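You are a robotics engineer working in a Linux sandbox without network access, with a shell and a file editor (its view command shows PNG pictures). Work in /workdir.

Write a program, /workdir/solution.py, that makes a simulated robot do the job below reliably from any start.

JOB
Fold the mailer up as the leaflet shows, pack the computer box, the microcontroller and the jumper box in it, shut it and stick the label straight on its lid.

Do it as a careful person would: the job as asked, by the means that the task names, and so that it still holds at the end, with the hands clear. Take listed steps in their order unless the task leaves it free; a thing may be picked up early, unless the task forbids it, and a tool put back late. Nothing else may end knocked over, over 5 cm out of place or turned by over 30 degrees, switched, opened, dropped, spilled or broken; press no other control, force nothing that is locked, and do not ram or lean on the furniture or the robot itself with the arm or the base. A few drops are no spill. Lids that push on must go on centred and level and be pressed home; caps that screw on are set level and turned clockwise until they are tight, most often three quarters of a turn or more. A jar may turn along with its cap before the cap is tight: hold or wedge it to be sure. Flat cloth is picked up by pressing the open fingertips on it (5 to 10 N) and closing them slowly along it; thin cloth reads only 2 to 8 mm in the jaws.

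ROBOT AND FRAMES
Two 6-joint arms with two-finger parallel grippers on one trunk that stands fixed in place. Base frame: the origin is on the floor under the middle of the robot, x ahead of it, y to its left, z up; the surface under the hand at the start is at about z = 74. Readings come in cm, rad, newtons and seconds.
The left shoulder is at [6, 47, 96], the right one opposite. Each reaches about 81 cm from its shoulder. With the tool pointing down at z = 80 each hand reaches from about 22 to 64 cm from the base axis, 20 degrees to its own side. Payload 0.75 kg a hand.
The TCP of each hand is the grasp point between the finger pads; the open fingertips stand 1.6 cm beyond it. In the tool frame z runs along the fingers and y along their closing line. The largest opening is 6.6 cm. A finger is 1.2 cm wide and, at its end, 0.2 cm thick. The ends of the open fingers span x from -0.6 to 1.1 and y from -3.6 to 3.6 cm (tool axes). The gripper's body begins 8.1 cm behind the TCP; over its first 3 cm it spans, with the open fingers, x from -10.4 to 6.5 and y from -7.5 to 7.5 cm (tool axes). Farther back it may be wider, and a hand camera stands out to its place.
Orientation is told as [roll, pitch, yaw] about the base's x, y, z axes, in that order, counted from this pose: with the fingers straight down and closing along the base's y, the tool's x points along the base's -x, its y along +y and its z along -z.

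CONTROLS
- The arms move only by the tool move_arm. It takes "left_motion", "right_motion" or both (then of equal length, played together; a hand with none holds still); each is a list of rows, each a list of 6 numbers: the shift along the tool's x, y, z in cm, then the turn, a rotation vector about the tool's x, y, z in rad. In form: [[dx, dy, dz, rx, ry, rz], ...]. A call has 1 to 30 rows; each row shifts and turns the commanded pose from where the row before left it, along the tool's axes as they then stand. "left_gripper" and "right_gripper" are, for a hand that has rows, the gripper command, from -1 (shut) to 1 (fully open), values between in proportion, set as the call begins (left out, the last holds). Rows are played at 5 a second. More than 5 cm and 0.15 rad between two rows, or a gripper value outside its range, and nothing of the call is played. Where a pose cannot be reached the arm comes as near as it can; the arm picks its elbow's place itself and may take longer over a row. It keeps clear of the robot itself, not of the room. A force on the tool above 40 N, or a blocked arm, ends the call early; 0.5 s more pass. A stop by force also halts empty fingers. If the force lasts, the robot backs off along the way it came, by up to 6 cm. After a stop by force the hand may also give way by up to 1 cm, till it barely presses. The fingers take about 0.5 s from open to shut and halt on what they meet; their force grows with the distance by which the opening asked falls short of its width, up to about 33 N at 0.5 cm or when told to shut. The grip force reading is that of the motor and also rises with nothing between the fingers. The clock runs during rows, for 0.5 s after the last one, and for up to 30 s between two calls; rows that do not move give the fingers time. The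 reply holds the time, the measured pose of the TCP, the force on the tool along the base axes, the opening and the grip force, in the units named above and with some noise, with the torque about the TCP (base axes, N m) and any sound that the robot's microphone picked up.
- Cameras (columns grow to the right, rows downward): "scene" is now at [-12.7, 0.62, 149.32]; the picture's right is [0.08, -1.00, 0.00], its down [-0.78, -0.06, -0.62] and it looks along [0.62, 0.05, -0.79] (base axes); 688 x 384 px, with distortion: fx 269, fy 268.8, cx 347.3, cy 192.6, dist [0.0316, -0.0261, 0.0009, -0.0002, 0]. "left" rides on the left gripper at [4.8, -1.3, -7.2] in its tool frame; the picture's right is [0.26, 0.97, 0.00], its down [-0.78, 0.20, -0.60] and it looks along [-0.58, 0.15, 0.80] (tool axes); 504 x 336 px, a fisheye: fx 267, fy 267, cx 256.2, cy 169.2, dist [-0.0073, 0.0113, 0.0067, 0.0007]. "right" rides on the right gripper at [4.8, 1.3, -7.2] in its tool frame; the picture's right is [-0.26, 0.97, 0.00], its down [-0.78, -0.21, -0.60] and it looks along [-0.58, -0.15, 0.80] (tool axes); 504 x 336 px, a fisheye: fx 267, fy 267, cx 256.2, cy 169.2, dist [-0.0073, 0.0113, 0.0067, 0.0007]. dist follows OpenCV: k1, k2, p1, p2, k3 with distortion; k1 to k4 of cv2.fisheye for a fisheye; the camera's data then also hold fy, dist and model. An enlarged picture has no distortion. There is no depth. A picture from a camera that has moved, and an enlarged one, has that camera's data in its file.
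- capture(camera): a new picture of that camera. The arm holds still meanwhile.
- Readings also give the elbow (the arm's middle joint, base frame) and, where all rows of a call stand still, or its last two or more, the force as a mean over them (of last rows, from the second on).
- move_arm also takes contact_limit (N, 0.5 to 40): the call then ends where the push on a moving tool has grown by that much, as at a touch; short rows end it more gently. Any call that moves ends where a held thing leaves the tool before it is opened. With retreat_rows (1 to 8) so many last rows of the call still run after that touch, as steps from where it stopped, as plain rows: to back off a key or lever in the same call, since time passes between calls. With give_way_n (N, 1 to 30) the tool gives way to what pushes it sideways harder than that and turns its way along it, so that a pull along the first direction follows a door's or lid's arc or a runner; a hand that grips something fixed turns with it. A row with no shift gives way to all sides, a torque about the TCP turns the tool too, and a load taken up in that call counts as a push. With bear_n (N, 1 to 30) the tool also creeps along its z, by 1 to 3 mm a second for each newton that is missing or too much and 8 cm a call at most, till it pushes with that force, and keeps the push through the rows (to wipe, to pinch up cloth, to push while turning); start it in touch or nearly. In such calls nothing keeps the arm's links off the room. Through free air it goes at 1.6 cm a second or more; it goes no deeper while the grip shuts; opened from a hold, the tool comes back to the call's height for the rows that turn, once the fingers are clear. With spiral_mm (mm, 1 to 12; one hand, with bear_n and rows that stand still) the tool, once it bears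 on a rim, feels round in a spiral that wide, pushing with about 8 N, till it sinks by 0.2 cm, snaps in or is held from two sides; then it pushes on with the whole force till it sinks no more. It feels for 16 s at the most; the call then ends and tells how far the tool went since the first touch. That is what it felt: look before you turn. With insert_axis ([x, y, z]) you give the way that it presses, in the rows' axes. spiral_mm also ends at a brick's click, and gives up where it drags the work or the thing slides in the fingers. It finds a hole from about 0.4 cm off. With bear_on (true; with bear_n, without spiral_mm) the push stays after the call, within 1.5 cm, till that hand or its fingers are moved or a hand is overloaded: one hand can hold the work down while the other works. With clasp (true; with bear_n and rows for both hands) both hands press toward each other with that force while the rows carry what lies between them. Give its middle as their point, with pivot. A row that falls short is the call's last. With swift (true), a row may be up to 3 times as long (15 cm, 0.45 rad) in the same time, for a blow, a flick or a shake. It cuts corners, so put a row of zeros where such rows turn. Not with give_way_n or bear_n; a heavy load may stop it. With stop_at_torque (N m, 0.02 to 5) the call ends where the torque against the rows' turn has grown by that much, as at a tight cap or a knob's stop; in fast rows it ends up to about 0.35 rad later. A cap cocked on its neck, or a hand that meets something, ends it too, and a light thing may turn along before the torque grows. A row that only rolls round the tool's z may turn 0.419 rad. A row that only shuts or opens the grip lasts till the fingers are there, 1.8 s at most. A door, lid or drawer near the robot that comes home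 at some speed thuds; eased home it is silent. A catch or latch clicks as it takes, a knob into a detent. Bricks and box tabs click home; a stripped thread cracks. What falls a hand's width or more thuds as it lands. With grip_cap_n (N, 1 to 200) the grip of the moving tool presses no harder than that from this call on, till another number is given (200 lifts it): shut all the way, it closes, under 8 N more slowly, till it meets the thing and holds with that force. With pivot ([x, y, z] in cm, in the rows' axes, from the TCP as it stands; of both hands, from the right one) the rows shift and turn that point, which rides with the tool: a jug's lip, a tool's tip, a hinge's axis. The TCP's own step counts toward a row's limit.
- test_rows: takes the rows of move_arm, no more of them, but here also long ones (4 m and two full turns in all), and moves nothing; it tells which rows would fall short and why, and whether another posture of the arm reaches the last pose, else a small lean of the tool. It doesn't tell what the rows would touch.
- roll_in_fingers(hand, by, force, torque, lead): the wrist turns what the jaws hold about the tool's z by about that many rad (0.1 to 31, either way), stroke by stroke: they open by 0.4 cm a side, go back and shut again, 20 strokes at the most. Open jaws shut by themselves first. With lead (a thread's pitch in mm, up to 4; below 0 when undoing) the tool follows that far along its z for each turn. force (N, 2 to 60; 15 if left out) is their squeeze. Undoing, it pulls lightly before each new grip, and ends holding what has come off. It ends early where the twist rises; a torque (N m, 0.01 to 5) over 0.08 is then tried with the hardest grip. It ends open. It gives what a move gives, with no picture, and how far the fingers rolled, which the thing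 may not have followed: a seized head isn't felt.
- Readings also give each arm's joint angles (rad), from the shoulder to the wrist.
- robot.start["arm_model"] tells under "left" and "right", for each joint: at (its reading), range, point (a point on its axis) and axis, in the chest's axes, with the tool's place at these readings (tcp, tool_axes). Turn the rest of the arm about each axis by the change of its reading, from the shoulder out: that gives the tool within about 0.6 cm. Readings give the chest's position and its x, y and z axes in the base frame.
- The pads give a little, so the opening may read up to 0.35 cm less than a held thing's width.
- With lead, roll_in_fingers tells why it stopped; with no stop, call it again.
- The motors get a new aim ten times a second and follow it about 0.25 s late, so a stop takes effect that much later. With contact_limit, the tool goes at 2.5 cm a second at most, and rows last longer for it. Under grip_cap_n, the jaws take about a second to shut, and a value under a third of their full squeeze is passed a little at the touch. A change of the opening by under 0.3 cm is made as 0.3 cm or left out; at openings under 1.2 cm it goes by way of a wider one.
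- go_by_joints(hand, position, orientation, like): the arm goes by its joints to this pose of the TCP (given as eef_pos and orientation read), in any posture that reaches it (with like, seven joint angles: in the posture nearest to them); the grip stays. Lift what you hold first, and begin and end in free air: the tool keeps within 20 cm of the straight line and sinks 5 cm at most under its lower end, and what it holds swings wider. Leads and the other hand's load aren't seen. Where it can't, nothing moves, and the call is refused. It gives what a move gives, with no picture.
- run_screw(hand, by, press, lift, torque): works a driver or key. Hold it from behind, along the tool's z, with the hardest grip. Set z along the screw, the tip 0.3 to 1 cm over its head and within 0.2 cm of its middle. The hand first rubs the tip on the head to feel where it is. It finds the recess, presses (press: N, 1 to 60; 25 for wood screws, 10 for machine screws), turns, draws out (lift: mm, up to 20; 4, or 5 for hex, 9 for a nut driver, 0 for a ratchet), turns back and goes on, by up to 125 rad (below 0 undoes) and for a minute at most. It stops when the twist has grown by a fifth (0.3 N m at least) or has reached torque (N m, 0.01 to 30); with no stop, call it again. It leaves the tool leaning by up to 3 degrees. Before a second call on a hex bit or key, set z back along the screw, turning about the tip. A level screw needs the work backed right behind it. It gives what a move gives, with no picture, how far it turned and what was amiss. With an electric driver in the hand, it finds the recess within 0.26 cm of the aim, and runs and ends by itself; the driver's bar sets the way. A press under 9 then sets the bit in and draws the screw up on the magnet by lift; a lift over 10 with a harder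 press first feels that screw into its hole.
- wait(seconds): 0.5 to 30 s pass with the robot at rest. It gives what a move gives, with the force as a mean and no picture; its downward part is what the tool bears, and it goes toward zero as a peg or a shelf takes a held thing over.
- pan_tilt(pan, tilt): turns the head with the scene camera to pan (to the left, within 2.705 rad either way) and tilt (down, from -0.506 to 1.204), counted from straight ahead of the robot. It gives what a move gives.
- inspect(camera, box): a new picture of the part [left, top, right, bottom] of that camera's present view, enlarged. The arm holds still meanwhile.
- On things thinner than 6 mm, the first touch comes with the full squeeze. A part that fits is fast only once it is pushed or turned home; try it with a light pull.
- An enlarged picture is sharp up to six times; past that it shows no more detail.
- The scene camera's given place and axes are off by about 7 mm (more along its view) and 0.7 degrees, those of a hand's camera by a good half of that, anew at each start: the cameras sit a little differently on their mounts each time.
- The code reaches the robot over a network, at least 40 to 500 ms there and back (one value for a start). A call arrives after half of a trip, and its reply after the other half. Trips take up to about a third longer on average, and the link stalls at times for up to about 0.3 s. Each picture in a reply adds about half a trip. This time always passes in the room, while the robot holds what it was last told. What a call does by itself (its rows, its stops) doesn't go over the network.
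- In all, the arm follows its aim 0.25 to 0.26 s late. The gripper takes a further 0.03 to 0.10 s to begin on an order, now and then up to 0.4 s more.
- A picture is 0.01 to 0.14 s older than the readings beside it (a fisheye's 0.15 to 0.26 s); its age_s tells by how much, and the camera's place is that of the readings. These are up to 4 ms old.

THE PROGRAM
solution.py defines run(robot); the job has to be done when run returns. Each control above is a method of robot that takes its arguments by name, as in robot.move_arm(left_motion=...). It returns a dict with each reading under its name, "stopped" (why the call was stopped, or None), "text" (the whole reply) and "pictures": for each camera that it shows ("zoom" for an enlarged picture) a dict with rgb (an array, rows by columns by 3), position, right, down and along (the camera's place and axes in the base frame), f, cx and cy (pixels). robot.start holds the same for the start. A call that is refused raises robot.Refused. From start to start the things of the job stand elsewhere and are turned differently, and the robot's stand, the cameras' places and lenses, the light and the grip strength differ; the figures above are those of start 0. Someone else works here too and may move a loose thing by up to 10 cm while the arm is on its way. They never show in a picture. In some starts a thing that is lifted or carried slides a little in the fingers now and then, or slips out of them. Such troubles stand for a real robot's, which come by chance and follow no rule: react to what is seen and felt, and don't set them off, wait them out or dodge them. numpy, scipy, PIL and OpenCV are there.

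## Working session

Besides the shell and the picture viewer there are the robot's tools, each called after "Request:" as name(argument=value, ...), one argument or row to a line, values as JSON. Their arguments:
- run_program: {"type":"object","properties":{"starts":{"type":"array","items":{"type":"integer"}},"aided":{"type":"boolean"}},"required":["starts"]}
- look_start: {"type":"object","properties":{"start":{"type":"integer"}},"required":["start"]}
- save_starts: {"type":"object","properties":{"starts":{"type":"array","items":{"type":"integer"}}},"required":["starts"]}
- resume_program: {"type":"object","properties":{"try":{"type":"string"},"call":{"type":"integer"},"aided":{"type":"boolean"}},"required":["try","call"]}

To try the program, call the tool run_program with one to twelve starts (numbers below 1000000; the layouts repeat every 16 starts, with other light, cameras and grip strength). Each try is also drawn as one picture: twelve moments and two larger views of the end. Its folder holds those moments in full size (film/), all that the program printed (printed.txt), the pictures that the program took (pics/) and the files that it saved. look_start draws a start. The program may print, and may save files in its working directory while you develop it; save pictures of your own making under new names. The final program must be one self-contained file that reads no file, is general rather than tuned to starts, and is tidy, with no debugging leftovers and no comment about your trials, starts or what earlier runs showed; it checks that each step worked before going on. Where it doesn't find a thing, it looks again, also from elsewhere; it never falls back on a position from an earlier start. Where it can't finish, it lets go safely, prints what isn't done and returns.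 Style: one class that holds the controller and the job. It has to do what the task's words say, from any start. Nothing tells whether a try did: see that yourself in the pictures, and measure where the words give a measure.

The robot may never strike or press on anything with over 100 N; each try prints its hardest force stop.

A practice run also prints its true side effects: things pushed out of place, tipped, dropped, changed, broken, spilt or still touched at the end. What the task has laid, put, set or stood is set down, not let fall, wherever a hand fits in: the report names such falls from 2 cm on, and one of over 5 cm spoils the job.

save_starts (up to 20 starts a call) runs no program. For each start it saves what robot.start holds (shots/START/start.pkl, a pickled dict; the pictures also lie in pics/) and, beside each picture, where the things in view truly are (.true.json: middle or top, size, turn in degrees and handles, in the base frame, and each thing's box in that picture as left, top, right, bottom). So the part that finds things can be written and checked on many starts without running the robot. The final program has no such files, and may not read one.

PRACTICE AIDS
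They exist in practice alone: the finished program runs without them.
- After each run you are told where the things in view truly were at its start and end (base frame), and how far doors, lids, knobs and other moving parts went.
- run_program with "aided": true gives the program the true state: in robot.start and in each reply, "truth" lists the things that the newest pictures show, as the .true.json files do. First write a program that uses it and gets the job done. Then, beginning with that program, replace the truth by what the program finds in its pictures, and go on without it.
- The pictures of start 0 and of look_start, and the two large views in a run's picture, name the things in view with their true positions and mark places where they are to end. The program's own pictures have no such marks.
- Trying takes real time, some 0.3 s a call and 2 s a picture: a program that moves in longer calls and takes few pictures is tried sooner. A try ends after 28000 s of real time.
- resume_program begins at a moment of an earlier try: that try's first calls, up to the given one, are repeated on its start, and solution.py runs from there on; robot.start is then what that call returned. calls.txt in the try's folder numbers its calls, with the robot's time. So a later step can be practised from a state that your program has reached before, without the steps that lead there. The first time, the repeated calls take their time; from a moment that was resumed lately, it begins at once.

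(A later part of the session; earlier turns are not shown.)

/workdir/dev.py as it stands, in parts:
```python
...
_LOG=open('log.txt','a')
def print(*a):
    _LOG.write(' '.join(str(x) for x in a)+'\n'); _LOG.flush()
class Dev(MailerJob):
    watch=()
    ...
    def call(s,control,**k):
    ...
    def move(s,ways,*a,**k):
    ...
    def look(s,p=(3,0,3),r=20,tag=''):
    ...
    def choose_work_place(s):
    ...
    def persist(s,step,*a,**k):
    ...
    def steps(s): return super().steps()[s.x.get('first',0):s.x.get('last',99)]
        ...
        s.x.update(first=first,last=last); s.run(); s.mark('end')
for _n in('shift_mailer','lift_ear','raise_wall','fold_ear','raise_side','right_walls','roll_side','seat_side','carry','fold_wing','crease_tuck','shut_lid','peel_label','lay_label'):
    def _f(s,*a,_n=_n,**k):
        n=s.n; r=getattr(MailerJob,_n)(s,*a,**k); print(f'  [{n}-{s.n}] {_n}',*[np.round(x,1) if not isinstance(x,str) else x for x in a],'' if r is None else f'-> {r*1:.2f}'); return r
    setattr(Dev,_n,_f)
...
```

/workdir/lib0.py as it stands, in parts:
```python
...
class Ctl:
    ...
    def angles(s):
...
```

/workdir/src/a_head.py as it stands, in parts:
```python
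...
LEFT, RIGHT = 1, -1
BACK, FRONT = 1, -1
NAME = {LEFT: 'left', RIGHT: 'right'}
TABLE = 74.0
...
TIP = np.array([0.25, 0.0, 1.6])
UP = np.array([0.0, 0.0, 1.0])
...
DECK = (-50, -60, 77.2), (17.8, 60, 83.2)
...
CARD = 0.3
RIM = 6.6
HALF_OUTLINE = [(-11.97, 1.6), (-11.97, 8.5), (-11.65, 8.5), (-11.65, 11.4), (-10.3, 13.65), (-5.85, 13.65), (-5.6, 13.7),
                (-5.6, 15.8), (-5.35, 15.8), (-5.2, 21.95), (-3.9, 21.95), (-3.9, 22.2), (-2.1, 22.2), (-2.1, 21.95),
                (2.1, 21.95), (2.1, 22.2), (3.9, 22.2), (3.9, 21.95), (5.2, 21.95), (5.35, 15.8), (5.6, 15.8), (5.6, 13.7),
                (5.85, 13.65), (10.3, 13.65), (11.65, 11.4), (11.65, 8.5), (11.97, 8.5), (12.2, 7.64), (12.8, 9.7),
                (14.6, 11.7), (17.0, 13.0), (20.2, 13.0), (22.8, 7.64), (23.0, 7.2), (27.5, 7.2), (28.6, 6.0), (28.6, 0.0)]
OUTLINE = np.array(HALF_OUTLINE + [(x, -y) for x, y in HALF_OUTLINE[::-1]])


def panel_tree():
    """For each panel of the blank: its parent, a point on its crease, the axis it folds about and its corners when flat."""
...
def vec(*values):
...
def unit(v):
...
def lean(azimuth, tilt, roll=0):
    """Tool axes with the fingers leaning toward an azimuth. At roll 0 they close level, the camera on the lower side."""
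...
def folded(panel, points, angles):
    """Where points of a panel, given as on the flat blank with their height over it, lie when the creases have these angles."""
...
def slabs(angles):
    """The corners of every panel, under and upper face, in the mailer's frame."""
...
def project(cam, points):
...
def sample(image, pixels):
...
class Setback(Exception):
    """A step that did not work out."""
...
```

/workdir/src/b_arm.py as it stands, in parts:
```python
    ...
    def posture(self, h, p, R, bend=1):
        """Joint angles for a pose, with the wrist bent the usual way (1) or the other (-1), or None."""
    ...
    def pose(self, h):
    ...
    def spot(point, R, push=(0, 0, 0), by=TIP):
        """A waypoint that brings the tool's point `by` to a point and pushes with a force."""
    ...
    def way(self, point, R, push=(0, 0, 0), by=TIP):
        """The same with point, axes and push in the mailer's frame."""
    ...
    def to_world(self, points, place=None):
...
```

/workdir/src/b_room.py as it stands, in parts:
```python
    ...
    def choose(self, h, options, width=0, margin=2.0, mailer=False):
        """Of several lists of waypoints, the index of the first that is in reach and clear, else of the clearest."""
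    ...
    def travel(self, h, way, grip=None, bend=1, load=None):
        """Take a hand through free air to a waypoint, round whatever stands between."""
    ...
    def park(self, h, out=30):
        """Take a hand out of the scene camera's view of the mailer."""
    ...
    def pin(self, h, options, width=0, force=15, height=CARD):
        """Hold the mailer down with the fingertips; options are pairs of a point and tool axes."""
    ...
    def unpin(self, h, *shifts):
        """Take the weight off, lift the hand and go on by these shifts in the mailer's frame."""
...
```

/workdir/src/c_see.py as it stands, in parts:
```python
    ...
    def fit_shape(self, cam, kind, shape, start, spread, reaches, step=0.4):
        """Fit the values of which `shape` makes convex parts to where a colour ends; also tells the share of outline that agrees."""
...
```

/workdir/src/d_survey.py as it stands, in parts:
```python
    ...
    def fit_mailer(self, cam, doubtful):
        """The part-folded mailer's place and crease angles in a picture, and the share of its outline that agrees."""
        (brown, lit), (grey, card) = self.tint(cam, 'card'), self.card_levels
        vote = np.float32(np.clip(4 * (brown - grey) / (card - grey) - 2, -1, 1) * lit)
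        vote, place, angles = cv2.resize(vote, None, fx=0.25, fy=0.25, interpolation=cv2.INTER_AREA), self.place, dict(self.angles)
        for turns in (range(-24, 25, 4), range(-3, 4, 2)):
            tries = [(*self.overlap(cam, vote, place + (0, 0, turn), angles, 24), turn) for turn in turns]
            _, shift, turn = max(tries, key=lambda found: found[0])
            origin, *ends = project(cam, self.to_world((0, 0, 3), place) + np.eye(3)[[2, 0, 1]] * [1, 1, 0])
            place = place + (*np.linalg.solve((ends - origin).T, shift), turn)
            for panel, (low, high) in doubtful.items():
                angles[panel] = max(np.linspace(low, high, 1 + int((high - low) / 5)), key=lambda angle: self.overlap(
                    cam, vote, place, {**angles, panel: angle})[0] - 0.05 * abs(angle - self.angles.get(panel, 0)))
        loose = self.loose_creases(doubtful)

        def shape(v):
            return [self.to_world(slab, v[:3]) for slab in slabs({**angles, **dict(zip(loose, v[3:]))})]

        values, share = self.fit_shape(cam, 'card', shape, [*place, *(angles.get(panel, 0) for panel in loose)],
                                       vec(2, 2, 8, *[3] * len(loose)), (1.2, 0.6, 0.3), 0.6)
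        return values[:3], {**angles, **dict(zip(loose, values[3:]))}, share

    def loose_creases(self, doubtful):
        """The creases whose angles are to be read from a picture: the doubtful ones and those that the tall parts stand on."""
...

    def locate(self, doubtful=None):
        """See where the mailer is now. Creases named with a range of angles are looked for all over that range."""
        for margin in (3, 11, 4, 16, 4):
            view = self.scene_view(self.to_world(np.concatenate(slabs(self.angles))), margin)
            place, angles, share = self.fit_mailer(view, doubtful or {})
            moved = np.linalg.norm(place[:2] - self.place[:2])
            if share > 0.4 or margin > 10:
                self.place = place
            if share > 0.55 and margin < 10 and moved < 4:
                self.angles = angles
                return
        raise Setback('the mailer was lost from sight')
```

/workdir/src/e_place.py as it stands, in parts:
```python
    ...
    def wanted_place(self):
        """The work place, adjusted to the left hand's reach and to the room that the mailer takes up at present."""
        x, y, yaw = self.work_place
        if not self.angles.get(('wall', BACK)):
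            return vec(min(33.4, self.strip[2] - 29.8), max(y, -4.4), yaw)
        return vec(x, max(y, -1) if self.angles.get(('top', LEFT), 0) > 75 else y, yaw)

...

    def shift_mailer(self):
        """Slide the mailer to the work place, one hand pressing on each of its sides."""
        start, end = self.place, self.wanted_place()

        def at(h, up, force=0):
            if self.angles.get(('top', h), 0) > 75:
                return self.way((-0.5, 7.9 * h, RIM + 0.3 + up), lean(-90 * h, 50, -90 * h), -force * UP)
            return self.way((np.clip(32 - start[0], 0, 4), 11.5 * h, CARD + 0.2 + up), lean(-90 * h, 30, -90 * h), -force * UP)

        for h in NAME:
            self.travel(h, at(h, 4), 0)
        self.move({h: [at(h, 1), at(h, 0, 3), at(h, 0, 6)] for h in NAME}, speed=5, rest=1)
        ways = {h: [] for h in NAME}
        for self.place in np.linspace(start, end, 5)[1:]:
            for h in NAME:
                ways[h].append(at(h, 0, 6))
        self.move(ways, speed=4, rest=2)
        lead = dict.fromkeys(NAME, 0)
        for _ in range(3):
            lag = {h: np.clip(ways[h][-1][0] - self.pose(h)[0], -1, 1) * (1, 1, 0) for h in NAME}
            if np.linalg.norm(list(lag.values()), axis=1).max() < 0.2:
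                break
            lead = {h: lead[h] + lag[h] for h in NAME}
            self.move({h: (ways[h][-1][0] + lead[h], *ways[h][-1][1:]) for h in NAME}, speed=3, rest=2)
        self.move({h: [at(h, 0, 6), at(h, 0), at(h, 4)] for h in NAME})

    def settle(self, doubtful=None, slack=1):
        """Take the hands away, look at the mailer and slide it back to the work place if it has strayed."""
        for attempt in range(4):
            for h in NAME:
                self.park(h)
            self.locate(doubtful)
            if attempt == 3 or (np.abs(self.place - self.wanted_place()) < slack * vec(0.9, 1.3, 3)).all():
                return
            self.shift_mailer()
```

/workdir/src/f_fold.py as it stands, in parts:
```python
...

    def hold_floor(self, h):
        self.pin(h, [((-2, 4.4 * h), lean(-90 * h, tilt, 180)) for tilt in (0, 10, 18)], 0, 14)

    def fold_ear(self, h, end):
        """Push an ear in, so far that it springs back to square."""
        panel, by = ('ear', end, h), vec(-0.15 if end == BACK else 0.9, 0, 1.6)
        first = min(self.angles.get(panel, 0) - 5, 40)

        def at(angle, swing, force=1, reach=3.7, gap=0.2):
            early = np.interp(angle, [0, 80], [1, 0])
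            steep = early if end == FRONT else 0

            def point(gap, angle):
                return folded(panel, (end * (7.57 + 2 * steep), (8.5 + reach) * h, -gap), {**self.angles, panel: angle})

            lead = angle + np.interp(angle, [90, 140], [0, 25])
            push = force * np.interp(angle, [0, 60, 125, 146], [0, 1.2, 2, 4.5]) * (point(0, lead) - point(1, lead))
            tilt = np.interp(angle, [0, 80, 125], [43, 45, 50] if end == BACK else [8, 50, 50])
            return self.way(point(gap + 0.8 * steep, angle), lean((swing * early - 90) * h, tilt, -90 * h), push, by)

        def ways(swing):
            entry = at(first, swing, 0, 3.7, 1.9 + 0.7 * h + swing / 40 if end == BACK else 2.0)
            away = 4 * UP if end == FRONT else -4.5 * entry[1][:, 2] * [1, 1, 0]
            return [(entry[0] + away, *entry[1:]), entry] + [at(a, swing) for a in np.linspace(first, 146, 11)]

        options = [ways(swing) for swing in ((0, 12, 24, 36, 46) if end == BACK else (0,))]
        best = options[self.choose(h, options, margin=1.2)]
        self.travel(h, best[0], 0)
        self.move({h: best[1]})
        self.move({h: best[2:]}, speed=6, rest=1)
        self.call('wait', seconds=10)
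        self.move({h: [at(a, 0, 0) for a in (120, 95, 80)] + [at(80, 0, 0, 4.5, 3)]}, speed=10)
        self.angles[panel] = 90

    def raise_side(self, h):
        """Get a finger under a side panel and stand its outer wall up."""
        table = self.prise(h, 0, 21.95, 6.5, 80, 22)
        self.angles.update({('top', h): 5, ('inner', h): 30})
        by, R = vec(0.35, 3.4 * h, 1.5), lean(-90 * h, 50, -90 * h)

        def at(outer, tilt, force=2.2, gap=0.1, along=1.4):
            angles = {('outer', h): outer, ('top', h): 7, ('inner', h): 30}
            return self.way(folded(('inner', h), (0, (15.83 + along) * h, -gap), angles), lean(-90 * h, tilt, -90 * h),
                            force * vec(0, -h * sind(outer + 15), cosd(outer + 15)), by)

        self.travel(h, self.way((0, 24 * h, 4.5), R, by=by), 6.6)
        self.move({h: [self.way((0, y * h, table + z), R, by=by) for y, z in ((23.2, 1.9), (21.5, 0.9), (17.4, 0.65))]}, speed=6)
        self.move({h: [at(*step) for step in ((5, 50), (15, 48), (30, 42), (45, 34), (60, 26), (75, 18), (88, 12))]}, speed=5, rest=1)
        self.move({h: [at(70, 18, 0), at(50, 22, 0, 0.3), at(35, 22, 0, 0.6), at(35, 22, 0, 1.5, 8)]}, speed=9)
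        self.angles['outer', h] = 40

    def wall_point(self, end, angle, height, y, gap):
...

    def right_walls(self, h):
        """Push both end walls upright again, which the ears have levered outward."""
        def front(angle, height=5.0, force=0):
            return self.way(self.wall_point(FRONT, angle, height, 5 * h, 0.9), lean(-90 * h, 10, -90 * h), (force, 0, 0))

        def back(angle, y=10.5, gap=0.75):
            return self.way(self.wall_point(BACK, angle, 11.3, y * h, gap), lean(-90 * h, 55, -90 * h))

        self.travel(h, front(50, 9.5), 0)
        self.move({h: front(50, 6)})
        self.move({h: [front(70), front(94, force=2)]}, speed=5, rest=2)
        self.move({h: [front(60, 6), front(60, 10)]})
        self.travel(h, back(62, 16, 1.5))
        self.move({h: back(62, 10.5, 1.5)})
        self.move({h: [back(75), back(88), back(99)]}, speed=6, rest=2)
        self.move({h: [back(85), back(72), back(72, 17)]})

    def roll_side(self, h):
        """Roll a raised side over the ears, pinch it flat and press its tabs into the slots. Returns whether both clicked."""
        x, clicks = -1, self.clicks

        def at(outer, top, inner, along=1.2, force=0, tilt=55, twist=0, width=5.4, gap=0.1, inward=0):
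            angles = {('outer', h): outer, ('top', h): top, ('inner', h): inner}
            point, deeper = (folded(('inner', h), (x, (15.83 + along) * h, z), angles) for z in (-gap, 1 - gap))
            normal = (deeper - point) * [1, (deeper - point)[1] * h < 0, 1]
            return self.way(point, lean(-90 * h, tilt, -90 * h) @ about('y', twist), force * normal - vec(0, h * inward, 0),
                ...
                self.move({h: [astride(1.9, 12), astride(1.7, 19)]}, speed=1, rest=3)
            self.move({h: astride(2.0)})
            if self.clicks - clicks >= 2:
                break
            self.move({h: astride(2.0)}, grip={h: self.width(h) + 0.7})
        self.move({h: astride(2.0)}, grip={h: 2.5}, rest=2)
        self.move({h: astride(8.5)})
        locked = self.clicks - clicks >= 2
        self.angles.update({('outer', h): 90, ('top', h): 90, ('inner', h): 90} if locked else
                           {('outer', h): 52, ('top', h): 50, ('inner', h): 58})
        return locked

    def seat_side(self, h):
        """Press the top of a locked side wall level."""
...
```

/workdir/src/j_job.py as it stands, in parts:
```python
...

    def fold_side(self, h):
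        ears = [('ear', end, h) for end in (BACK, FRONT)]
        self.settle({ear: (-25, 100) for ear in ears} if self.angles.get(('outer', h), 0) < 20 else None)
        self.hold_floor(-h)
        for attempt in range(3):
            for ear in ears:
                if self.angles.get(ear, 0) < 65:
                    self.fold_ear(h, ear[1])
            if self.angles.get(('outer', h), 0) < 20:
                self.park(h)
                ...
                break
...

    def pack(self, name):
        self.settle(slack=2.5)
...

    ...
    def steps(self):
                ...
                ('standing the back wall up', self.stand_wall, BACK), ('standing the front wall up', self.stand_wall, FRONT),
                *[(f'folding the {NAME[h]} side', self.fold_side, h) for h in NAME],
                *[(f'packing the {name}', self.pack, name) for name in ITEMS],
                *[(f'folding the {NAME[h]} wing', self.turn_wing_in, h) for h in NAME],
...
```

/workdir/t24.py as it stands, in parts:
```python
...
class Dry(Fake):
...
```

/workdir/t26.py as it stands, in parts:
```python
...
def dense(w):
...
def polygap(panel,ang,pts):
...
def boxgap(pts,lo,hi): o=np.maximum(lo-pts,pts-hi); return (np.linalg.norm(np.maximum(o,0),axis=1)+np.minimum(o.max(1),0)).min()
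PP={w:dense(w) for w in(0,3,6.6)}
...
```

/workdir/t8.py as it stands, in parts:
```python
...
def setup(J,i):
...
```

```bash
cd /workdir && python3 - <<'E'
import re
def sub(f,a,b):
    s=open(f).read(); assert s.count(a)==1,(f,a[:60],s.count(a)); open(f,'w').write(s.replace(a,b))
def between(f,a,b,new):
    s=open(f).read(); i=s.index(a); j=s.index(b,i) if b else len(s); open(f,'w').write(s[:i]+new+s[j:])
between('src/d_survey.py','        loose = self.loose_creases(doubtful)','    def locate(','''        upright = [panel for panel in (('wall', BACK), ('wall', FRONT)) if angles.get(panel, 0) > 50]
        fluted = [panel for panel in FLUTED if ('wall', FRONT) in upright and panel in {('wall', FRONT), *doubtful}]
        tall = ['lid'] if self.is_locked(LEFT) and self.is_locked(RIGHT) else upright[:1]
        loose = [panel for panel in dict.fromkeys([*doubtful, *tall]) if panel not in fluted]

        def shape(v):
            return [self.to_world(slab, v[:3]) for slab in slabs({**angles, **dict(zip(loose, v[3:]))})]

        if ('wall', FRONT) in upright:
            angles['wall', FRONT] = max(angles['wall', FRONT], 75)
        values, share = self.fit_shape(cam, 'card', shape, [*place, *(angles.get(panel, 0) for panel in loose)],
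                                       vec(2, 2, 8, *[3] * len(loose)), (1.2, 0.6, 0.3), 0.6)
        angles.update(zip(loose, values[3:]))
        for panel in fluted:
            tries = range(50, 101) if panel[0] == 'wall' else range(-40, 115, 2)
            score, angle = max((self.fluting(cam, values[:3], {**angles, panel: a}, panel), a) for a in tries)
            angles[panel] = angle if score > 0.05 else self.angles.get(panel, 0)
        return values[:3], angles, share

    def fluting(self, cam, place, angles, panel):
        """How plainly the dashes of cut corrugated card show where a panel's upper edge would lie."""
        edge = np.array(FLUTED[panel])
        line = np.concatenate([np.linspace(a, b, int(10 * np.linalg.norm(b - a))) for a, b in zip(edge, edge[1:])])
        points = self.to_world(folded(panel, np.c_[line, np.full(len(line), CARD / 2)], angles), place)
        light = np.array([sample(cam['maps']['light'], project(cam, points + (shift, 0, 0))) for shift in (-0.08, 0, 0.08)])
        return np.minimum(np.abs(light[:, 4:] - light[:, :-4]) / (light[:, 4:] + light[:, :-4] + 60), 0.12).mean(1).max()

    def is_locked(self, h):
        return self.angles.get(('top', h), 0) > 75

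''')
sub('src/a_head.py',"OUTLINE = np.array(HALF_OUTLINE + [(x, -y) for x, y in HALF_OUTLINE[::-1]])\n","""OUTLINE = np.array(HALF_OUTLINE + [(x, -y) for x, y in HALF_OUTLINE[::-1]])
FLUTED = {('wall', FRONT): [(-11.97, -8.3), (-11.97, 8.3)],
          **{('ear', FRONT, h): [(-11.65, 8.7 * h), (-11.65, 11.4 * h), (-10.3, 13.65 * h)] for h in NAME}}
""")
# folding
between('src/f_fold.py','    def hold_floor(','    def raise_side(','''    def hold_floor(self, h):
        spots = [(4.7, 0), (4.4, 10)] if self.is_locked(h) else [(5.8, 8), (5.8, 18)]
        self.pin(h, [((-2, y * h), lean(-90 * h, tilt, 180)) for y, tilt in spots], 0, 14)

    def draw_ear(self, h):
        """Hook a back ear with one of the open fingers and draw it out from under the lid's wing."""
        panel = 'ear', BACK, h
        first = self.angles.get(panel, 0) - 5

        def at(angle, tilt, swing, width=6.6, gap=0.2, back=0):
            point, deeper = (folded(panel, (9.5, 12.2 * h, z), {**self.angles, panel: angle}) for z in (-gap, 1 - gap))
            R = lean((swing - 90) * h, tilt)
            return self.way(point - back * R[:, 2], R, np.interp(angle, [0, 60], [0, 1]) * (deeper - point), vec(0.35, h * width / 2, 1.6))

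        postures = (57, 12), (55, 21), (50, 30)
        options = [[at(first, *posture, gap=1.7, back=back) for back in (5, 0)] + [at(40, *posture)] for posture in postures]
        index = self.choose(h, options, 6.6, 1.2)
        self.travel(h, options[index][0], 6.6)
        self.move({h: options[index][1]}, speed=8)
        self.move({h: [at(angle, *postures[index]) for angle in np.linspace(first, 40, 5)]}, speed=6)
        self.move({h: [at(angle, *postures[index], 4) for angle in (50, 62, 74, 85)]}, speed=5, rest=2, grip={h: 4})
        self.move({h: [at(55, *postures[index], 4, 0.8), at(55, *postures[index], 4, 0.8, 6)]})
        self.angles[panel] = 40

    def fold_ear(self, h, end):
        """Push an ear in, so far that it springs back to square."""
        panel, by = ('ear', end, h), vec(-0.15 if end == BACK else 0.9, 0, 1.6)
        first = min(self.angles.get(panel, 0) - 5, 40)

        def at(angle, force=1, reach=3.7, gap=0.2):
            early = np.interp(angle, [0, 80] if end == FRONT else [40, 90], [1, 0])

            def point(gap, angle):
                return folded(panel, (end * (7.57 + 2 * early), (8.5 + reach) * h, -gap), {**self.angles, panel: angle})

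            lead = angle + np.interp(angle, [90, 140], [0, 25])
            push = force * np.interp(angle, [0, 60, 125, 146], [0, 1.2, 2, 4.5]) * (point(0, lead) - point(1, lead))
            if end == FRONT:
                return self.way(point(gap + 0.8 * early, angle), lean(-90 * h, 50 - 42 * early, -90 * h), push, by)
            return self.way(point(gap, angle), lean((np.interp(angle, [90, 140], [0, 10]) - 90) * h, 50, -90 * h), push, by)

        entry = at(first, 0, 3.7, 2.0 if end == FRONT else 1.5)
        self.travel(h, (entry[0] + (4 * UP if end == FRONT else -4.5 * entry[1][:, 2]), entry[1]), 0)
        self.move({h: entry})
        self.move({h: [at(angle) for angle in np.linspace(first, 146, 11)]}, speed=6, rest=1)
        self.call('wait', seconds=10)
        self.move({h: [at(angle, 0) for angle in (120, 95, 80)] + [at(80, 0, 4.5, 3)]}, speed=10)
        self.angles[panel] = 90

''')
between('src/f_fold.py','    def right_walls(','    def roll_side(','''    def right_wall(self, h, end, top):
        """Push an end wall upright again, which its ear has levered outward."""
        def front(angle, height=5.0, force=0):
            return self.way(self.wall_point(FRONT, angle, height, 6.3 * h, 0.9), lean(-90 * h, 16, -90 * h), (force, 0, 0))

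        def back(angle, y=10.5, gap=0.75):
            return self.way(self.wall_point(BACK, angle, 11.3, y * h, gap), lean(-90 * h, 55, -90 * h))

        first = min(self.angles['wall', end], 78)
        if end == FRONT:
            self.travel(h, front(first - 16, 9.5), 0)
            self.move({h: front(first - 16, 6)})
            self.move({h: [front(first), front(top - 4, force=2)]}, speed=5, rest=4)
            self.move({h: [front(68, 6), front(68, 10)]})
        else:
            self.travel(h, back(first - 7, 16, 1.5), 0)
            self.move({h: back(first - 7, 10.5, 1.5)})
            self.move({h: [back(first + 5), back(88), back(top)]}, speed=6, rest=4)
            self.move({h: [back(85), back(74), back(74, 17)]})
        self.angles['wall', end] = 85

''')
s=open('src/f_fold.py').read()
s=s.replace('''        self.angles.update({('outer', h): 90, ('top', h): 90, ('inner', h): 90} if locked else
''','''        self.angles.update({('outer', h): 90, ('top', h): 90, ('inner', h): 90, ('wall', BACK): 88, ('wall', FRONT): 88} if locked else
''')
open('src/f_fold.py','w').write(s)
between('src/j_job.py','    def fold_side(','    def pack(','''    def turn_ears_in(self, h):
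        ears = [('ear', end, h) for end in (BACK, FRONT)]
        doubtful = {('wall', BACK): (60, 95), ears[0]: (-45, 100), ears[1]: (0, 0)}
        self.settle(doubtful)
        for _ in range(3):
            self.hold_floor(-h)
            if self.angles[ears[0]] < 28:
                self.draw_ear(h)
            for ear in ears:
                if self.angles[ear] < 77:
                    self.fold_ear(h, ear[1])
            self.unpin(-h, 9 * UP)
            self.settle(doubtful, slack=1.5)
            if min(self.angles[ear] for ear in ears) >= 77:
                return
        raise Setback('the ears did not stay in')

    def stand_side(self, h):
        doubtful = {('outer', h): (0, 60), ('inner', h): (0, 60)}
        self.settle(doubtful, slack=1.5)
        if self.angles['outer', h] < 20:
            self.hold_floor(-h)
            self.raise_side(h)
            self.unpin(-h, 9 * UP)
            self.settle(doubtful, slack=9)
        if self.angles['outer', h] < 20:
            raise Setback('a side panel did not come up')

    def lock_side(self, h):
        self.settle(slack=9)
        self.hold_floor(-h)
        for top in (99, 103, 107):
            leaning = [end for end in (FRONT, BACK) if self.angles['wall', end] < 82]
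            for end in leaning:
                self.right_wall(h, end, top)
            if leaning:
                self.park(h)
                self.locate({('wall', BACK): (60, 95)})
        if not self.roll_side(h):
            raise Setback('the tabs of a side did not click into their slots')
        self.seat_side(h)
        self.park(h)
        self.unpin(-h, 10 * UP)

''')
sub('src/j_job.py',"""                *[(f'folding the {NAME[h]} side', self.fold_side, h) for h in NAME],
""","""                *[(f'{what} on the {NAME[h]}', step, h) for h in NAME for what, step in (
                    ('folding the ears in', self.turn_ears_in), ('raising the side', self.stand_side), ('locking the side', self.lock_side))],
""")
between('src/e_place.py','    def shift_mailer(',None,'''    def shift_mailer(self):
        """Slide the mailer to the work place, one hand pressing on each of its sides."""
        start, end = self.place, self.wanted_place()

        def at(h, place, up=0, force=0):
            locked = self.is_locked(h)
            point = (-0.5, 7.9 * h, RIM + 0.3 + up) if locked else (np.clip(32 - start[0], 0, 4), 13 * h, CARD + 0.2 + up)
            return self.spot(self.to_world(point, place), lean(-90 * h + (place[2] if locked else end[2]), 50 if locked else 26, -90 * h), -force * UP)

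        for h in NAME:
            self.travel(h, at(h, start, 4), 0)
        self.move({h: [at(h, start, 1), at(h, start, 0, 3), at(h, start, 0, 8)] for h in NAME}, speed=5, rest=1)
        self.move({h: [at(h, place, 0, 8) for place in np.linspace(start, end, 5)[1:]] for h in NAME}, speed=4, rest=2)
        ways, lead = {h: at(h, end, 0, 8) for h in NAME}, dict.fromkeys(NAME, 0)
        beyond = {h: np.clip(ways[h][0] - at(h, start)[0], -0.5, 0.5) * (1, 0, 0) for h in NAME}
        for _ in range(3):
            lag = {h: np.clip(ways[h][0] + beyond[h] - self.pose(h)[0], -1.2, 1.2) * (1, 1, 0) for h in NAME}
            if np.linalg.norm(list(lag.values()), axis=1).max() < 0.2:
                break
            lead = {h: lead[h] + lag[h] for h in NAME}
            self.move({h: (ways[h][0] + lead[h], *ways[h][1:]) for h in NAME}, speed=3, rest=2)
        self.place = end
        self.move({h: [at(h, end, 0, 8), at(h, end), at(h, end, 4)] for h in NAME})

    def settle(self, doubtful=None, slack=1):
        """Take the hands away, look at the mailer and slide it back to the work place if it has strayed."""
        for attempt in range(4):
            for h in NAME:
                self.park(h)
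            self.locate(doubtful)
            half_up = any(self.angles.get(('outer', h), 0) > 8 and not self.is_locked(h) for h in NAME)
            if attempt == 3 or half_up or (np.abs(self.place - self.wanted_place()) < slack * vec(0.9, 1.3, 3)).all():
                return
            self.shift_mailer()
''')
sub('src/e_place.py',"self.angles.get(('top', LEFT), 0) > 75","self.is_locked(LEFT)")
sub('dev.py',"'fold_ear','raise_side','right_walls',","'draw_ear','fold_ear','raise_side','right_wall',")
sub('dev.py',"""'' if r is None else f'-> {r*1:.2f}'); return r""","""'' if r is None else f'-> {r*1:.2f}',end='')
        if _n in TELL: s.look((3,0,6),23)
        else: print()
        return r""")
sub('dev.py',"""def print(*a):
    _LOG.write(' '.join(str(x) for x in a)+'\\n'); _LOG.flush()""","""TELL=('draw_ear','fold_ear','raise_side','right_wall','roll_side','fold_wing','crease_tuck','shut_lid')
def print(*a,end='\\n'):
    _LOG.write(' '.join(str(x) for x in a)+end); _LOG.flush()""")
E
grep -n "def tell" -A4 dev.py; cat > t30.py <<'E'
from fake import *
from t24 import Dry,setup
from multiprocessing import Pool
def one(i):
    c=Dry(); T=setup(c,i); c.true=dict(c.things); c.inside=set(); c.table={}; c.lim=0.3
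    L=c.things['label']; c.strip=(L[1]-8,L[1]+51,L[0]+22); c.things={k:c.things[k] for k in('label','feeder')}; c.choose_work_place()
    c.angles={('wall',1):82,('wall',-1):82,**{('ear',e,h):-5-4*(h<0) for e in(1,-1) for h in(1,-1)},**{(k,h):0 for k in('outer','inner') for h in(1,-1)}}; c.place=c.wanted_place()+(1,0,3)
    for _,step,*a in c.steps()[6:12]:
        if step.__name__=='lock_side': c.angles.update({('wall',1):70,('wall',-1):70})
        c.persist(step,*a)
    return f'{i}: {c.place} calls {c.n}\n   '+'\n   '.join(dict.fromkeys(n for n in c.notes if 'SETBACK' in n or 'reach' in n or 'jump' in n or min([float(v) for v in re.findall(r", (-?\d+\.\d)\)",n)])<(0.3 if 'ear' in n.split()[0] or 'right_wall' in n or 'shift' in n else -0.75)))
if __name__=='__main__':
    with Pool(2) as p: print(*p.map(one,map(int,sys.argv[1:])),sep='\n')
E
OMP_NUM_THREADS=1 python3 t30.py 0 1 5 14 | cut -c1-170
```

```text
54:    def tell(s,tag=''):
55-        m=s.T.get('mailer')
56-        if m: print(f'      {tag} M',m['centre'][:2],(m['yaw']+270)%360-180,m.get('tilt') or '',{k[7:].replace('left ','L').replace('right ','R').replace(' wall',''):round(v['now']) for k,v in s.T.items() if 'now' in v and v['n']>=s.n and abs(v['now']-s.x.get(k,0))>1.4})
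57-        s.x.update({k:v['now'] for k,v in s.T.items() if 'now' in v and abs(v['now']-s.x.get(k,0))>1.4})
58-    def look(s,p=(3,0,3),r=20,tag=''):
0: [33.4 -0.5 -6. ] calls 165
   draw_ear:1122<turn_ears_in:1529 h-1 [('label', 0.1)]
   draw_ear:1124<turn_ears_in:1529 h-1 [('deck', 0.2)]
   fold_ear:1147<turn_ears_in:1532 h-1 [('label', 0.2)]
   fold_ear:1148<turn_ears_in:1532 h-1 [('feeder', 0.1)]
   fold_ear:1150<turn_ears_in:1532 h-1 [('feeder', 0.2)]
   fold_ear:1148<turn_ears_in:1532 h-1 [] jump 0.36
   fold_ear:1150<turn_ears_in:1532 h-1 [('label', 0.1)]
   travel:511<right_wall:1183 h-1 [('deck', 0.1)]
1: [34.2 -1.  -6. ] calls 176
   
5: [33.4  7.3 -6. ] calls 152
   draw_ear:1123<turn_ears_in:1529 h-1 [('deck', 0.2)]
   SETBACK turn_ears_in (-1,) the right hand cannot reach [34.7 -2.7 78.1]
   travel:511<right_wall:1183 h-1 [('deck', 0.1)]
   roll_side:1209<lock_side:1560 h-1 [('label', 0.1)] jump 0.37
14: [33.4 12.5 -6. ] calls 166
   travel:511<draw_ear:1121 h-1 command out of reach
   draw_ear:1122<turn_ears_in:1529 h-1 command out of reach
   draw_ear:1123<turn_ears_in:1529 h-1 command out of reach
   draw_ear:1123<turn_ears_in:1529 h-1 [('deck', 0.1)]
   draw_ear:1124<turn_ears_in:1529 h-1 [('deck', 0.0)]
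   fold_ear:1148<turn_ears_in:1532 h-1 [('feeder', 0.1), ('label', 0.1)]
   fold_ear:1150<turn_ears_in:1532 h-1 [('feeder', 0.1), ('label', 0.1)]
   fold_ear:1148<turn_ears_in:1532 h-1 [('label', 0.1)] jump 0.37
   fold_ear:1150<turn_ears_in:1532 h-1 [('label', 0.1)]
   travel:511<right_wall:1183 h-1 [('deck', 0.1)]
   roll_side:1209<lock_side:1560 h-1 [] jump 0.41
```

```bash
cd /workdir && export OMP_NUM_THREADS=1 && cat > t31.py <<'E'
from t26 import *
PP[4]=dense(4); PP[5.5]=dense(5.5)
print(c.chain[-1]['range'].T)
def seq(h,tilt,swing,roll,z,late):
    out=[]
    for a,w,gap,back in [(-14,6.6,1.7,5),(-14,6.6,1.7,2.5),(-14,6.6,1.7,0),(-9,6.6,.2,0),(15,6.6,.2,0),(40,6.6,.2,0),(55,4,.2,0),(70,4,.2,0),(85,4,.2,0),(55,4,.8,0),(55,4,.8,6)]:
        ang={('wall',1):82,('ear',1,h):a}; tip=folded(('ear',1,h),(5.67+z,12.2*h,-gap),ang); R=lean((swing-90)*h,tilt,roll*h)
        out.append((tip-back*R[:,2],R,vec(0.35,h*w/2,1.6),w,a,gap,back))
    return out
def geo(h,par):
    g=dict(wing=9,table=9,entry=9,front=9)
    for tip,R,by,w,a,gap,back in seq(h,*par):
        pts=(PP[w]-by)@R.T+tip
        for wall,wing in((79,0),(86,0),(82,-20)): g['wing']=min(g['wing'],polygap(('wing',h),{('wall',1):wall,('wing',h):wing},pts)[0].min())
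        g['table']=min(g['table'],pts[:,2].min()-0.3)
        g['front']=min(g['front'],polygap(('wall',-1),{('wall',-1):88},pts)[0].min(),polygap(('ear',-1,h),{('wall',-1):88,('ear',-1,h):4},pts)[0].min())
        if gap>1: g['entry']=min(g['entry'],polygap(('ear',1,h),{('wall',1):82,('ear',1,h):-9},pts)[0].min())
    return g
def arm(h,par,y,dy,lx=41):
    q4=9; feed=9; jump=0; prev=None; lim=9
    for place in((33.4,y,-6),(34.3,y+1,-3),(32.8,y-1,-9)):
      c.place=vec(*place); prev=None
      for tip,R,by,w,a,gap,back in seq(h,*par):
        p,Rw,_,_=c.way(tip,R,by=by); q=c.posture(h,p,Rw)
        if q is None: return None
        q4=min(q4,abs(q[4])); jump=max(jump,0 if prev is None else np.abs(q-prev).max()); prev=q
        lim=min(lim,np.min(np.abs(c.chain[h]['range']-q[:,None])))
        if h<0 and place[0]==33.4:
            W=PP[w]@Rw.T+p-(0,y-dy,TABLE); feed=min(feed,boxgap(W,vec(lx,-6,0),vec(lx+12,6,7.5)),boxgap(W,vec(lx-2.2,-4.4,7.4),vec(lx+2,4.4,7.6)))
    return dict(q4=q4,jump=jump,feed=feed,lim=lim)
C=[(t,s,r,z,0) for t in(36,43,50,57,64) for s in(0,12,21,30) for r in(-20,0,20) for z in(2.8,3.8)]
if __name__=='__main__':
  with Pool(2) as p:
    for h,cases in((-1,((-1,26),(3,26),(7,26),(10,26),(12.5,23.7))),(1,((-6,0),(-1,0),(5,0),(12.5,0)))):
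        G=p.starmap(geo,[(h,x) for x in C]); ok=[(x,g) for x,g in zip(C,G) if min(g['wing']-0.3,g['table'],g['entry']+0.3,g['front']+0.3)>0.6]
        print(h,len(ok))
        for y,dy in cases:
            A=p.starmap(arm,[(h,x,y,dy) for x,_ in ok]); S=[(min(g['wing']-0.3,g['entry']+0.3,g['front']+0.3,g['table'],a['feed']+0.3,5*a['q4'],8*a['lim']),x,g,a) for (x,g),a in zip(ok,A) if a]
            for s,x,g,a in sorted(S,key=lambda s:-s[0])[:3]: print(' ',y,x[:4],round(s,1),{k:round(float(v),1) for k,v in {**g,**a}.items()})
E
time python3 t31.py
```

```text
[[-3.05 -1.82  0.03 -3.05 -1.83 -3.05]
 [ 3.05  1.22  3.11  3.05  2.2   3.05]]
-1 34
  -1 (43, 21, 0, 3.8) 0.7 {'wing': 1.3, 'table': 2.9, 'entry': 0.9, 'front': 0.5, 'q4': 0.3, 'jump': 0.3, 'feed': 0.4, 'lim': 0.1}
  -1 (43, 21, -20, 3.8) 0.7 {'wing': 1.0, 'table': 2.8, 'entry': 0.6, 'front': 2.2, 'q4': 0.3, 'jump': 0.3, 'feed': 0.6, 'lim': 0.3}
  -1 (43, 21, -20, 2.8) 0.4 {'wing': 1.0, 'table': 1.8, 'entry': 0.6, 'front': 1.4, 'q4': 0.3, 'jump': 0.2, 'feed': 0.1, 'lim': 0.2}
  3 (43, 21, -20, 3.8) 0.7 {'wing': 1.0, 'table': 2.8, 'entry': 0.6, 'front': 2.2, 'q4': 0.2, 'jump': 0.3, 'feed': 0.6, 'lim': 0.2}
  3 (43, 21, 0, 3.8) 0.6 {'wing': 1.3, 'table': 2.9, 'entry': 0.9, 'front': 0.5, 'q4': 0.2, 'jump': 0.3, 'feed': 0.4, 'lim': 0.1}
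  3 (43, 21, -20, 2.8) 0.4 {'wing': 1.0, 'table': 1.8, 'entry': 0.6, 'front': 1.4, 'q4': 0.2, 'jump': 0.2, 'feed': 0.1, 'lim': 0.1}
  7 (43, 21, -20, 2.8) 0.2 {'wing': 1.0, 'table': 1.8, 'entry': 0.6, 'front': 1.4, 'q4': 0.1, 'jump': 0.2, 'feed': 0.1, 'lim': 0.0}
  7 (43, 12, -20, 2.8) 0.1 {'wing': 1.2, 'table': 1.8, 'entry': 0.9, 'front': 1.3, 'q4': 0.2, 'jump': 0.2, 'feed': -0.2, 'lim': 0.6}
  7 (43, 21, -20, 3.8) 0.1 {'wing': 1.0, 'table': 2.8, 'entry': 0.6, 'front': 2.2, 'q4': 0.1, 'jump': 0.3, 'feed': 0.6, 'lim': 0.0}
  10 (43, 12, -20, 2.8) 0.1 {'wing': 1.2, 'table': 1.8, 'entry': 0.9, 'front': 1.3, 'q4': 0.1, 'jump': 0.2, 'feed': -0.2, 'lim': 0.5}
  10 (50, 12, -20, 3.8) 0.0 {'wing': 1.5, 'table': 2.8, 'entry': 1.0, 'front': 1.8, 'q4': 0.3, 'jump': 0.2, 'feed': -0.3, 'lim': 0.4}
  10 (50, 12, 0, 2.8) -0.1 {'wing': 1.7, 'table': 1.8, 'entry': 1.1, 'front': 0.3, 'q4': 0.3, 'jump': 0.2, 'feed': -0.4, 'lim': 0.2}
  12.5 (50, 12, 0, 2.8) -0.3 {'wing': 1.7, 'table': 1.8, 'entry': 1.1, 'front': 0.3, 'q4': 0.3, 'jump': 0.2, 'feed': -0.6, 'lim': 0.2}
  12.5 (57, 12, 0, 3.8) -0.3 {'wing': 1.9, 'table': 2.8, 'entry': 1.2, 'front': 0.5, 'q4': 0.4, 'jump': 0.2, 'feed': -0.6, 'lim': 0.1}
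  12.5 (50, 12, -20, 2.8) -0.4 {'wing': 1.9, 'table': 1.8, 'entry': 1.0, 'front': 1.1, 'q4': 0.3, 'jump': 0.2, 'feed': -0.7, 'lim': 0.4}
1 34
  -6 (64, 0, -20, 3.8) 1.5 {'wing': 1.8, 'table': 2.2, 'entry': 1.5, 'front': 2.2, 'q4': 0.9, 'jump': 0.1, 'feed': 9.0, 'lim': 0.4}
  -6 (57, 0, -20, 2.8) 1.5 {'wing': 1.8, 'table': 1.7, 'entry': 1.5, 'front': 1.6, 'q4': 0.8, 'jump': 0.1, 'feed': 9.0, 'lim': 0.4}
  -6 (64, 12, -20, 3.8) 1.4 {'wing': 2.6, 'table': 2.2, 'entry': 1.1, 'front': 1.3, 'q4': 0.8, 'jump': 0.2, 'feed': 9.0, 'lim': 0.4}
  -1 (64, 0, -20, 3.8) 1.5 {'wing': 1.8, 'table': 2.2, 'entry': 1.5, 'front': 2.2, 'q4': 1.0, 'jump': 0.1, 'feed': 9.0, 'lim': 0.4}
  -1 (57, 0, -20, 2.8) 1.5 {'wing': 1.8, 'table': 1.7, 'entry': 1.5, 'front': 1.6, 'q4': 0.8, 'jump': 0.1, 'feed': 9.0, 'lim': 0.5}
  -1 (64, 12, -20, 3.8) 1.4 {'wing': 2.6, 'table': 2.2, 'entry': 1.1, 'front': 1.3, 'q4': 0.9, 'jump': 0.1, 'feed': 9.0, 'lim': 0.5}
  5 (64, 0, -20, 3.8) 1.5 {'wing': 1.8, 'table': 2.2, 'entry': 1.5, 'front': 2.2, 'q4': 1.0, 'jump': 0.2, 'feed': 9.0, 'lim': 0.5}
  5 (57, 0, -20, 2.8) 1.5 {'wing': 1.8, 'table': 1.7, 'entry': 1.5, 'front': 1.6, 'q4': 0.9, 'jump': 0.2, 'feed': 9.0, 'lim': 0.5}
  5 (64, 12, -20, 3.8) 1.4 {'wing': 2.6, 'table': 2.2, 'entry': 1.1, 'front': 1.3, 'q4': 1.0, 'jump': 0.2, 'feed': 9.0, 'lim': 0.5}
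  12.5 (64, 0, -20, 3.8) 1.5 {'wing': 1.8, 'table': 2.2, 'entry': 1.5, 'front': 2.2, 'q4': 1.1, 'jump': 0.2, 'feed': 9.0, 'lim': 0.5}
  12.5 (57, 0, -20, 2.8) 1.5 {'wing': 1.8, 'table': 1.7, 'entry': 1.5, 'front': 1.6, 'q4': 1.0, 'jump': 0.2, 'feed': 9.0, 'lim': 0.6}
  12.5 (64, 12, -20, 3.8) 1.4 {'wing': 2.6, 'table': 2.2, 'entry': 1.1, 'front': 1.3, 'q4': 1.0, 'jump': 0.2, 'feed': 9.0, 'lim': 0.5}
real	0m9.877s
user	0m17.566s
sys	0m0.137s
```

```bash
cd /workdir && export OMP_NUM_THREADS=1 && cat > t32.py <<'E'
from t26 import *
from functools import lru_cache
D=lru_cache(None)(dense); h=-1
PIN=dense(0); PIN=(PIN-TIP)@lean(90*h,0,180).T+(-2,-4.7*h,0.3)
from scipy.spatial import cKDTree
TREE=cKDTree(PIN)
def seq(x):
    tilt,swing,roll,z,w,reach,gap,side,up,last=x; w=round(float(np.clip(w,0,6.6))*2)/2; R=lean((swing-90)*h,tilt,roll*h); by=vec(0.35,np.sign(R[0,1])*w/2,1.6)
    d=unit(-R[:,2]+vec(0,h*side,up)); out=[]
    for a,g,back in [(-9,gap,5),(-9,gap,3),(-9,gap,1.5),(-9,gap,0),(5,.3,0),(30,.3,0),(55,.3,0),(last,.3,0)]:
        ang={('wall',1):86,('ear',1,h):a}; out.append((folded(('ear',1,h),(5.67+z,(8.5+reach)*h,-g),ang)+back*d,R,by,w,a,g))
    return out
def ev(x,cases,verbose=False):
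    g=dict(wing=9,table=9,entry=9,front=9,feed=9,pin=9,deck=9,q4=9,lim=9)
    g['hook']=min(5.15-x[5],np.interp(x[5],[2.9,5.15],[5.98,4.63])-x[3])*0.9
    S=seq(x)
    for tip,R,by,w,a,gap in S:
        pts=(D(w)-by)@R.T+tip
        for wall,wing in((86,0),(86,-22)): g['wing']=min(g['wing'],polygap(('wing',h),{('wall',1):wall,('wing',h):wing},pts)[0].min()-0.2)
        g['wing']=min(g['wing'],boxgap(pts,vec(5.67,-8.5,0),vec(7,8.5,23)))
        g['table']=min(g['table'],pts[:,2].min()-0.3); g['pin']=min(g['pin'],TREE.query(pts[::3])[0].min()-1.5)
        g['front']=min(g['front'],0.3+boxgap(pts,vec(-6.2,-13.7,0),vec(-5.5,8.5,6.4)))
        if a<0: g['entry']=min(g['entry'],0.2+min(polygap(('ear',1,h),{('wall',1):86,('ear',1,h):e},pts)[0].min() for e in(-9,)))
    if min(g.values())<0.2 and not verbose: return min(g.values())-3
    for y,dy in cases:
      for place in((33.4,y,-6),(34.3,y+1,-3),(32.8,y-1,-9)):
        c.place=vec(*place); prev=None
        for tip,R,by,w,a,gap in [S[i] for i in(0,3,5,7)]:
            p,Rw,_,_=c.way(tip,R,by=by); q=c.posture(h,p,Rw)
            if q is None or prev is not None and np.abs(q-prev).max()>1.2: return -2.5
            prev=q; g['q4']=min(g['q4'],6*abs(q[4])); g['lim']=min(g['lim'],8*np.min(np.abs(c.chain[h]['range']-q[:,None])))
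            W=D(w)@Rw.T+p; g['deck']=min(g['deck'],boxgap(W,vec(*DECK[0]),vec(*DECK[1]))-1)
            if place[0]==33.4: W=W-(0,y-dy,TABLE); g['feed']=min(g['feed'],boxgap(W,vec(41,-6,0),vec(53,6,7.5)),boxgap(W,vec(38.8,-4.4,7.4),vec(43,4.4,7.6)))
    return {k:round(float(v),1) for k,v in g.items()} if verbose else min(g.values())
LO=vec(10,0,-180,2,0,2.5,1,-0.5,-0.5,75); HI=vec(70,100,180,4.7,6.6,4.2,2.5,2,1,75.1)
def opt(seed,cases=((-1,26),(6,26),(12.5,23.7))):
    r=np.random.default_rng(seed); t=time.time(); X=[r.uniform(LO,HI) for _ in range(250)]; S=[ev(x,cases) for x in X]; x=X[int(np.argmax(S))]; s=max(S); step=0.12
    while time.time()-t<50:
        y=np.clip(x+step*(HI-LO)*r.normal(size=10)*(r.random(10)<0.4)*r.random(),LO,HI); v=ev(y,cases)
        if v>s: x,s=y,v
    return round(s,2),x[:9].round(1),ev(x,cases,True)
if __name__=='__main__':
    with Pool(2) as p:
        for r in sorted(p.map(opt,range(14)),key=lambda r:-r[0])[:8]: print(*r)
E
time python3 t32.py
```

```text
0.63 [38.5 16.1  3.4  4.4  2.3  3.5  1.   0.8  0.5] {'wing': 0.6, 'table': 3.6, 'entry': 0.7, 'front': 2.6, 'feed': 0.7, 'pin': 6.6, 'deck': 4.2, 'q4': 0.6, 'lim': 4.1, 'hook': 1.1}
0.58 [ 37.5  16.7 -12.8   4.7   3.    3.4   1.2   0.1   0.7] {'wing': 0.6, 'table': 4.1, 'entry': 0.7, 'front': 3.2, 'feed': 0.6, 'pin': 5.5, 'deck': 5.6, 'q4': 0.6, 'lim': 4.1, 'hook': 0.9}
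0.33 [ 39.8  20.9 -24.8   3.8   5.1   3.2   1.6   1.4   0.2] {'wing': 0.4, 'table': 3.1, 'entry': 0.4, 'front': 2.5, 'feed': 0.3, 'pin': 3.7, 'deck': 4.5, 'q4': 0.3, 'lim': 3.1, 'hook': 1.8}
0.32 [50.6 50.9  7.6  4.7  0.   4.1  1.6  0.2  0.6] {'wing': 0.6, 'table': 3.9, 'entry': 0.3, 'front': 1.3, 'feed': 1.8, 'pin': 5.5, 'deck': 1.9, 'q4': 1.9, 'lim': 2.1, 'hook': 0.5}
0.2 [ 55.2  53.8 -61.3   4.1   2.    3.3   1.2   0.5  -0.2] {'wing': 1.2, 'table': 2.0, 'entry': 0.2, 'front': 0.2, 'feed': 2.1, 'pin': 6.9, 'deck': 1.3, 'q4': 2.8, 'lim': 1.7, 'hook': 1.5}
0.2 [40.4 52.1  7.5  2.4  0.6  3.7  1.   0.8  1. ] {'wing': 0.4, 'table': 1.7, 'entry': 0.2, 'front': 0.6, 'feed': 1.6, 'pin': 3.6, 'deck': 2.9, 'q4': 1.0, 'lim': 3.7, 'hook': 1.3}
0.2 [ 51.6  16.7 -87.3   4.7   1.4   3.    1.   -0.3   0.1] {'wing': 1.1, 'table': 3.0, 'entry': 0.2, 'front': 3.6, 'feed': 0.2, 'pin': 7.8, 'deck': 5.6, 'q4': 1.8, 'lim': 1.9, 'hook': 1.1}
0.2 [  51.5   50.7 -114.3    2.6    0.4    2.5    1.8    0.2    0.8] {'wing': 0.3, 'table': 1.3, 'entry': 0.2, 'front': 0.2, 'feed': 1.3, 'pin': 5.7, 'deck': 2.3, 'q4': 2.2, 'lim': 2.2, 'hook': 2.4}
real	6m41.601s
user	11m36.562s
sys	0m0.235s
```

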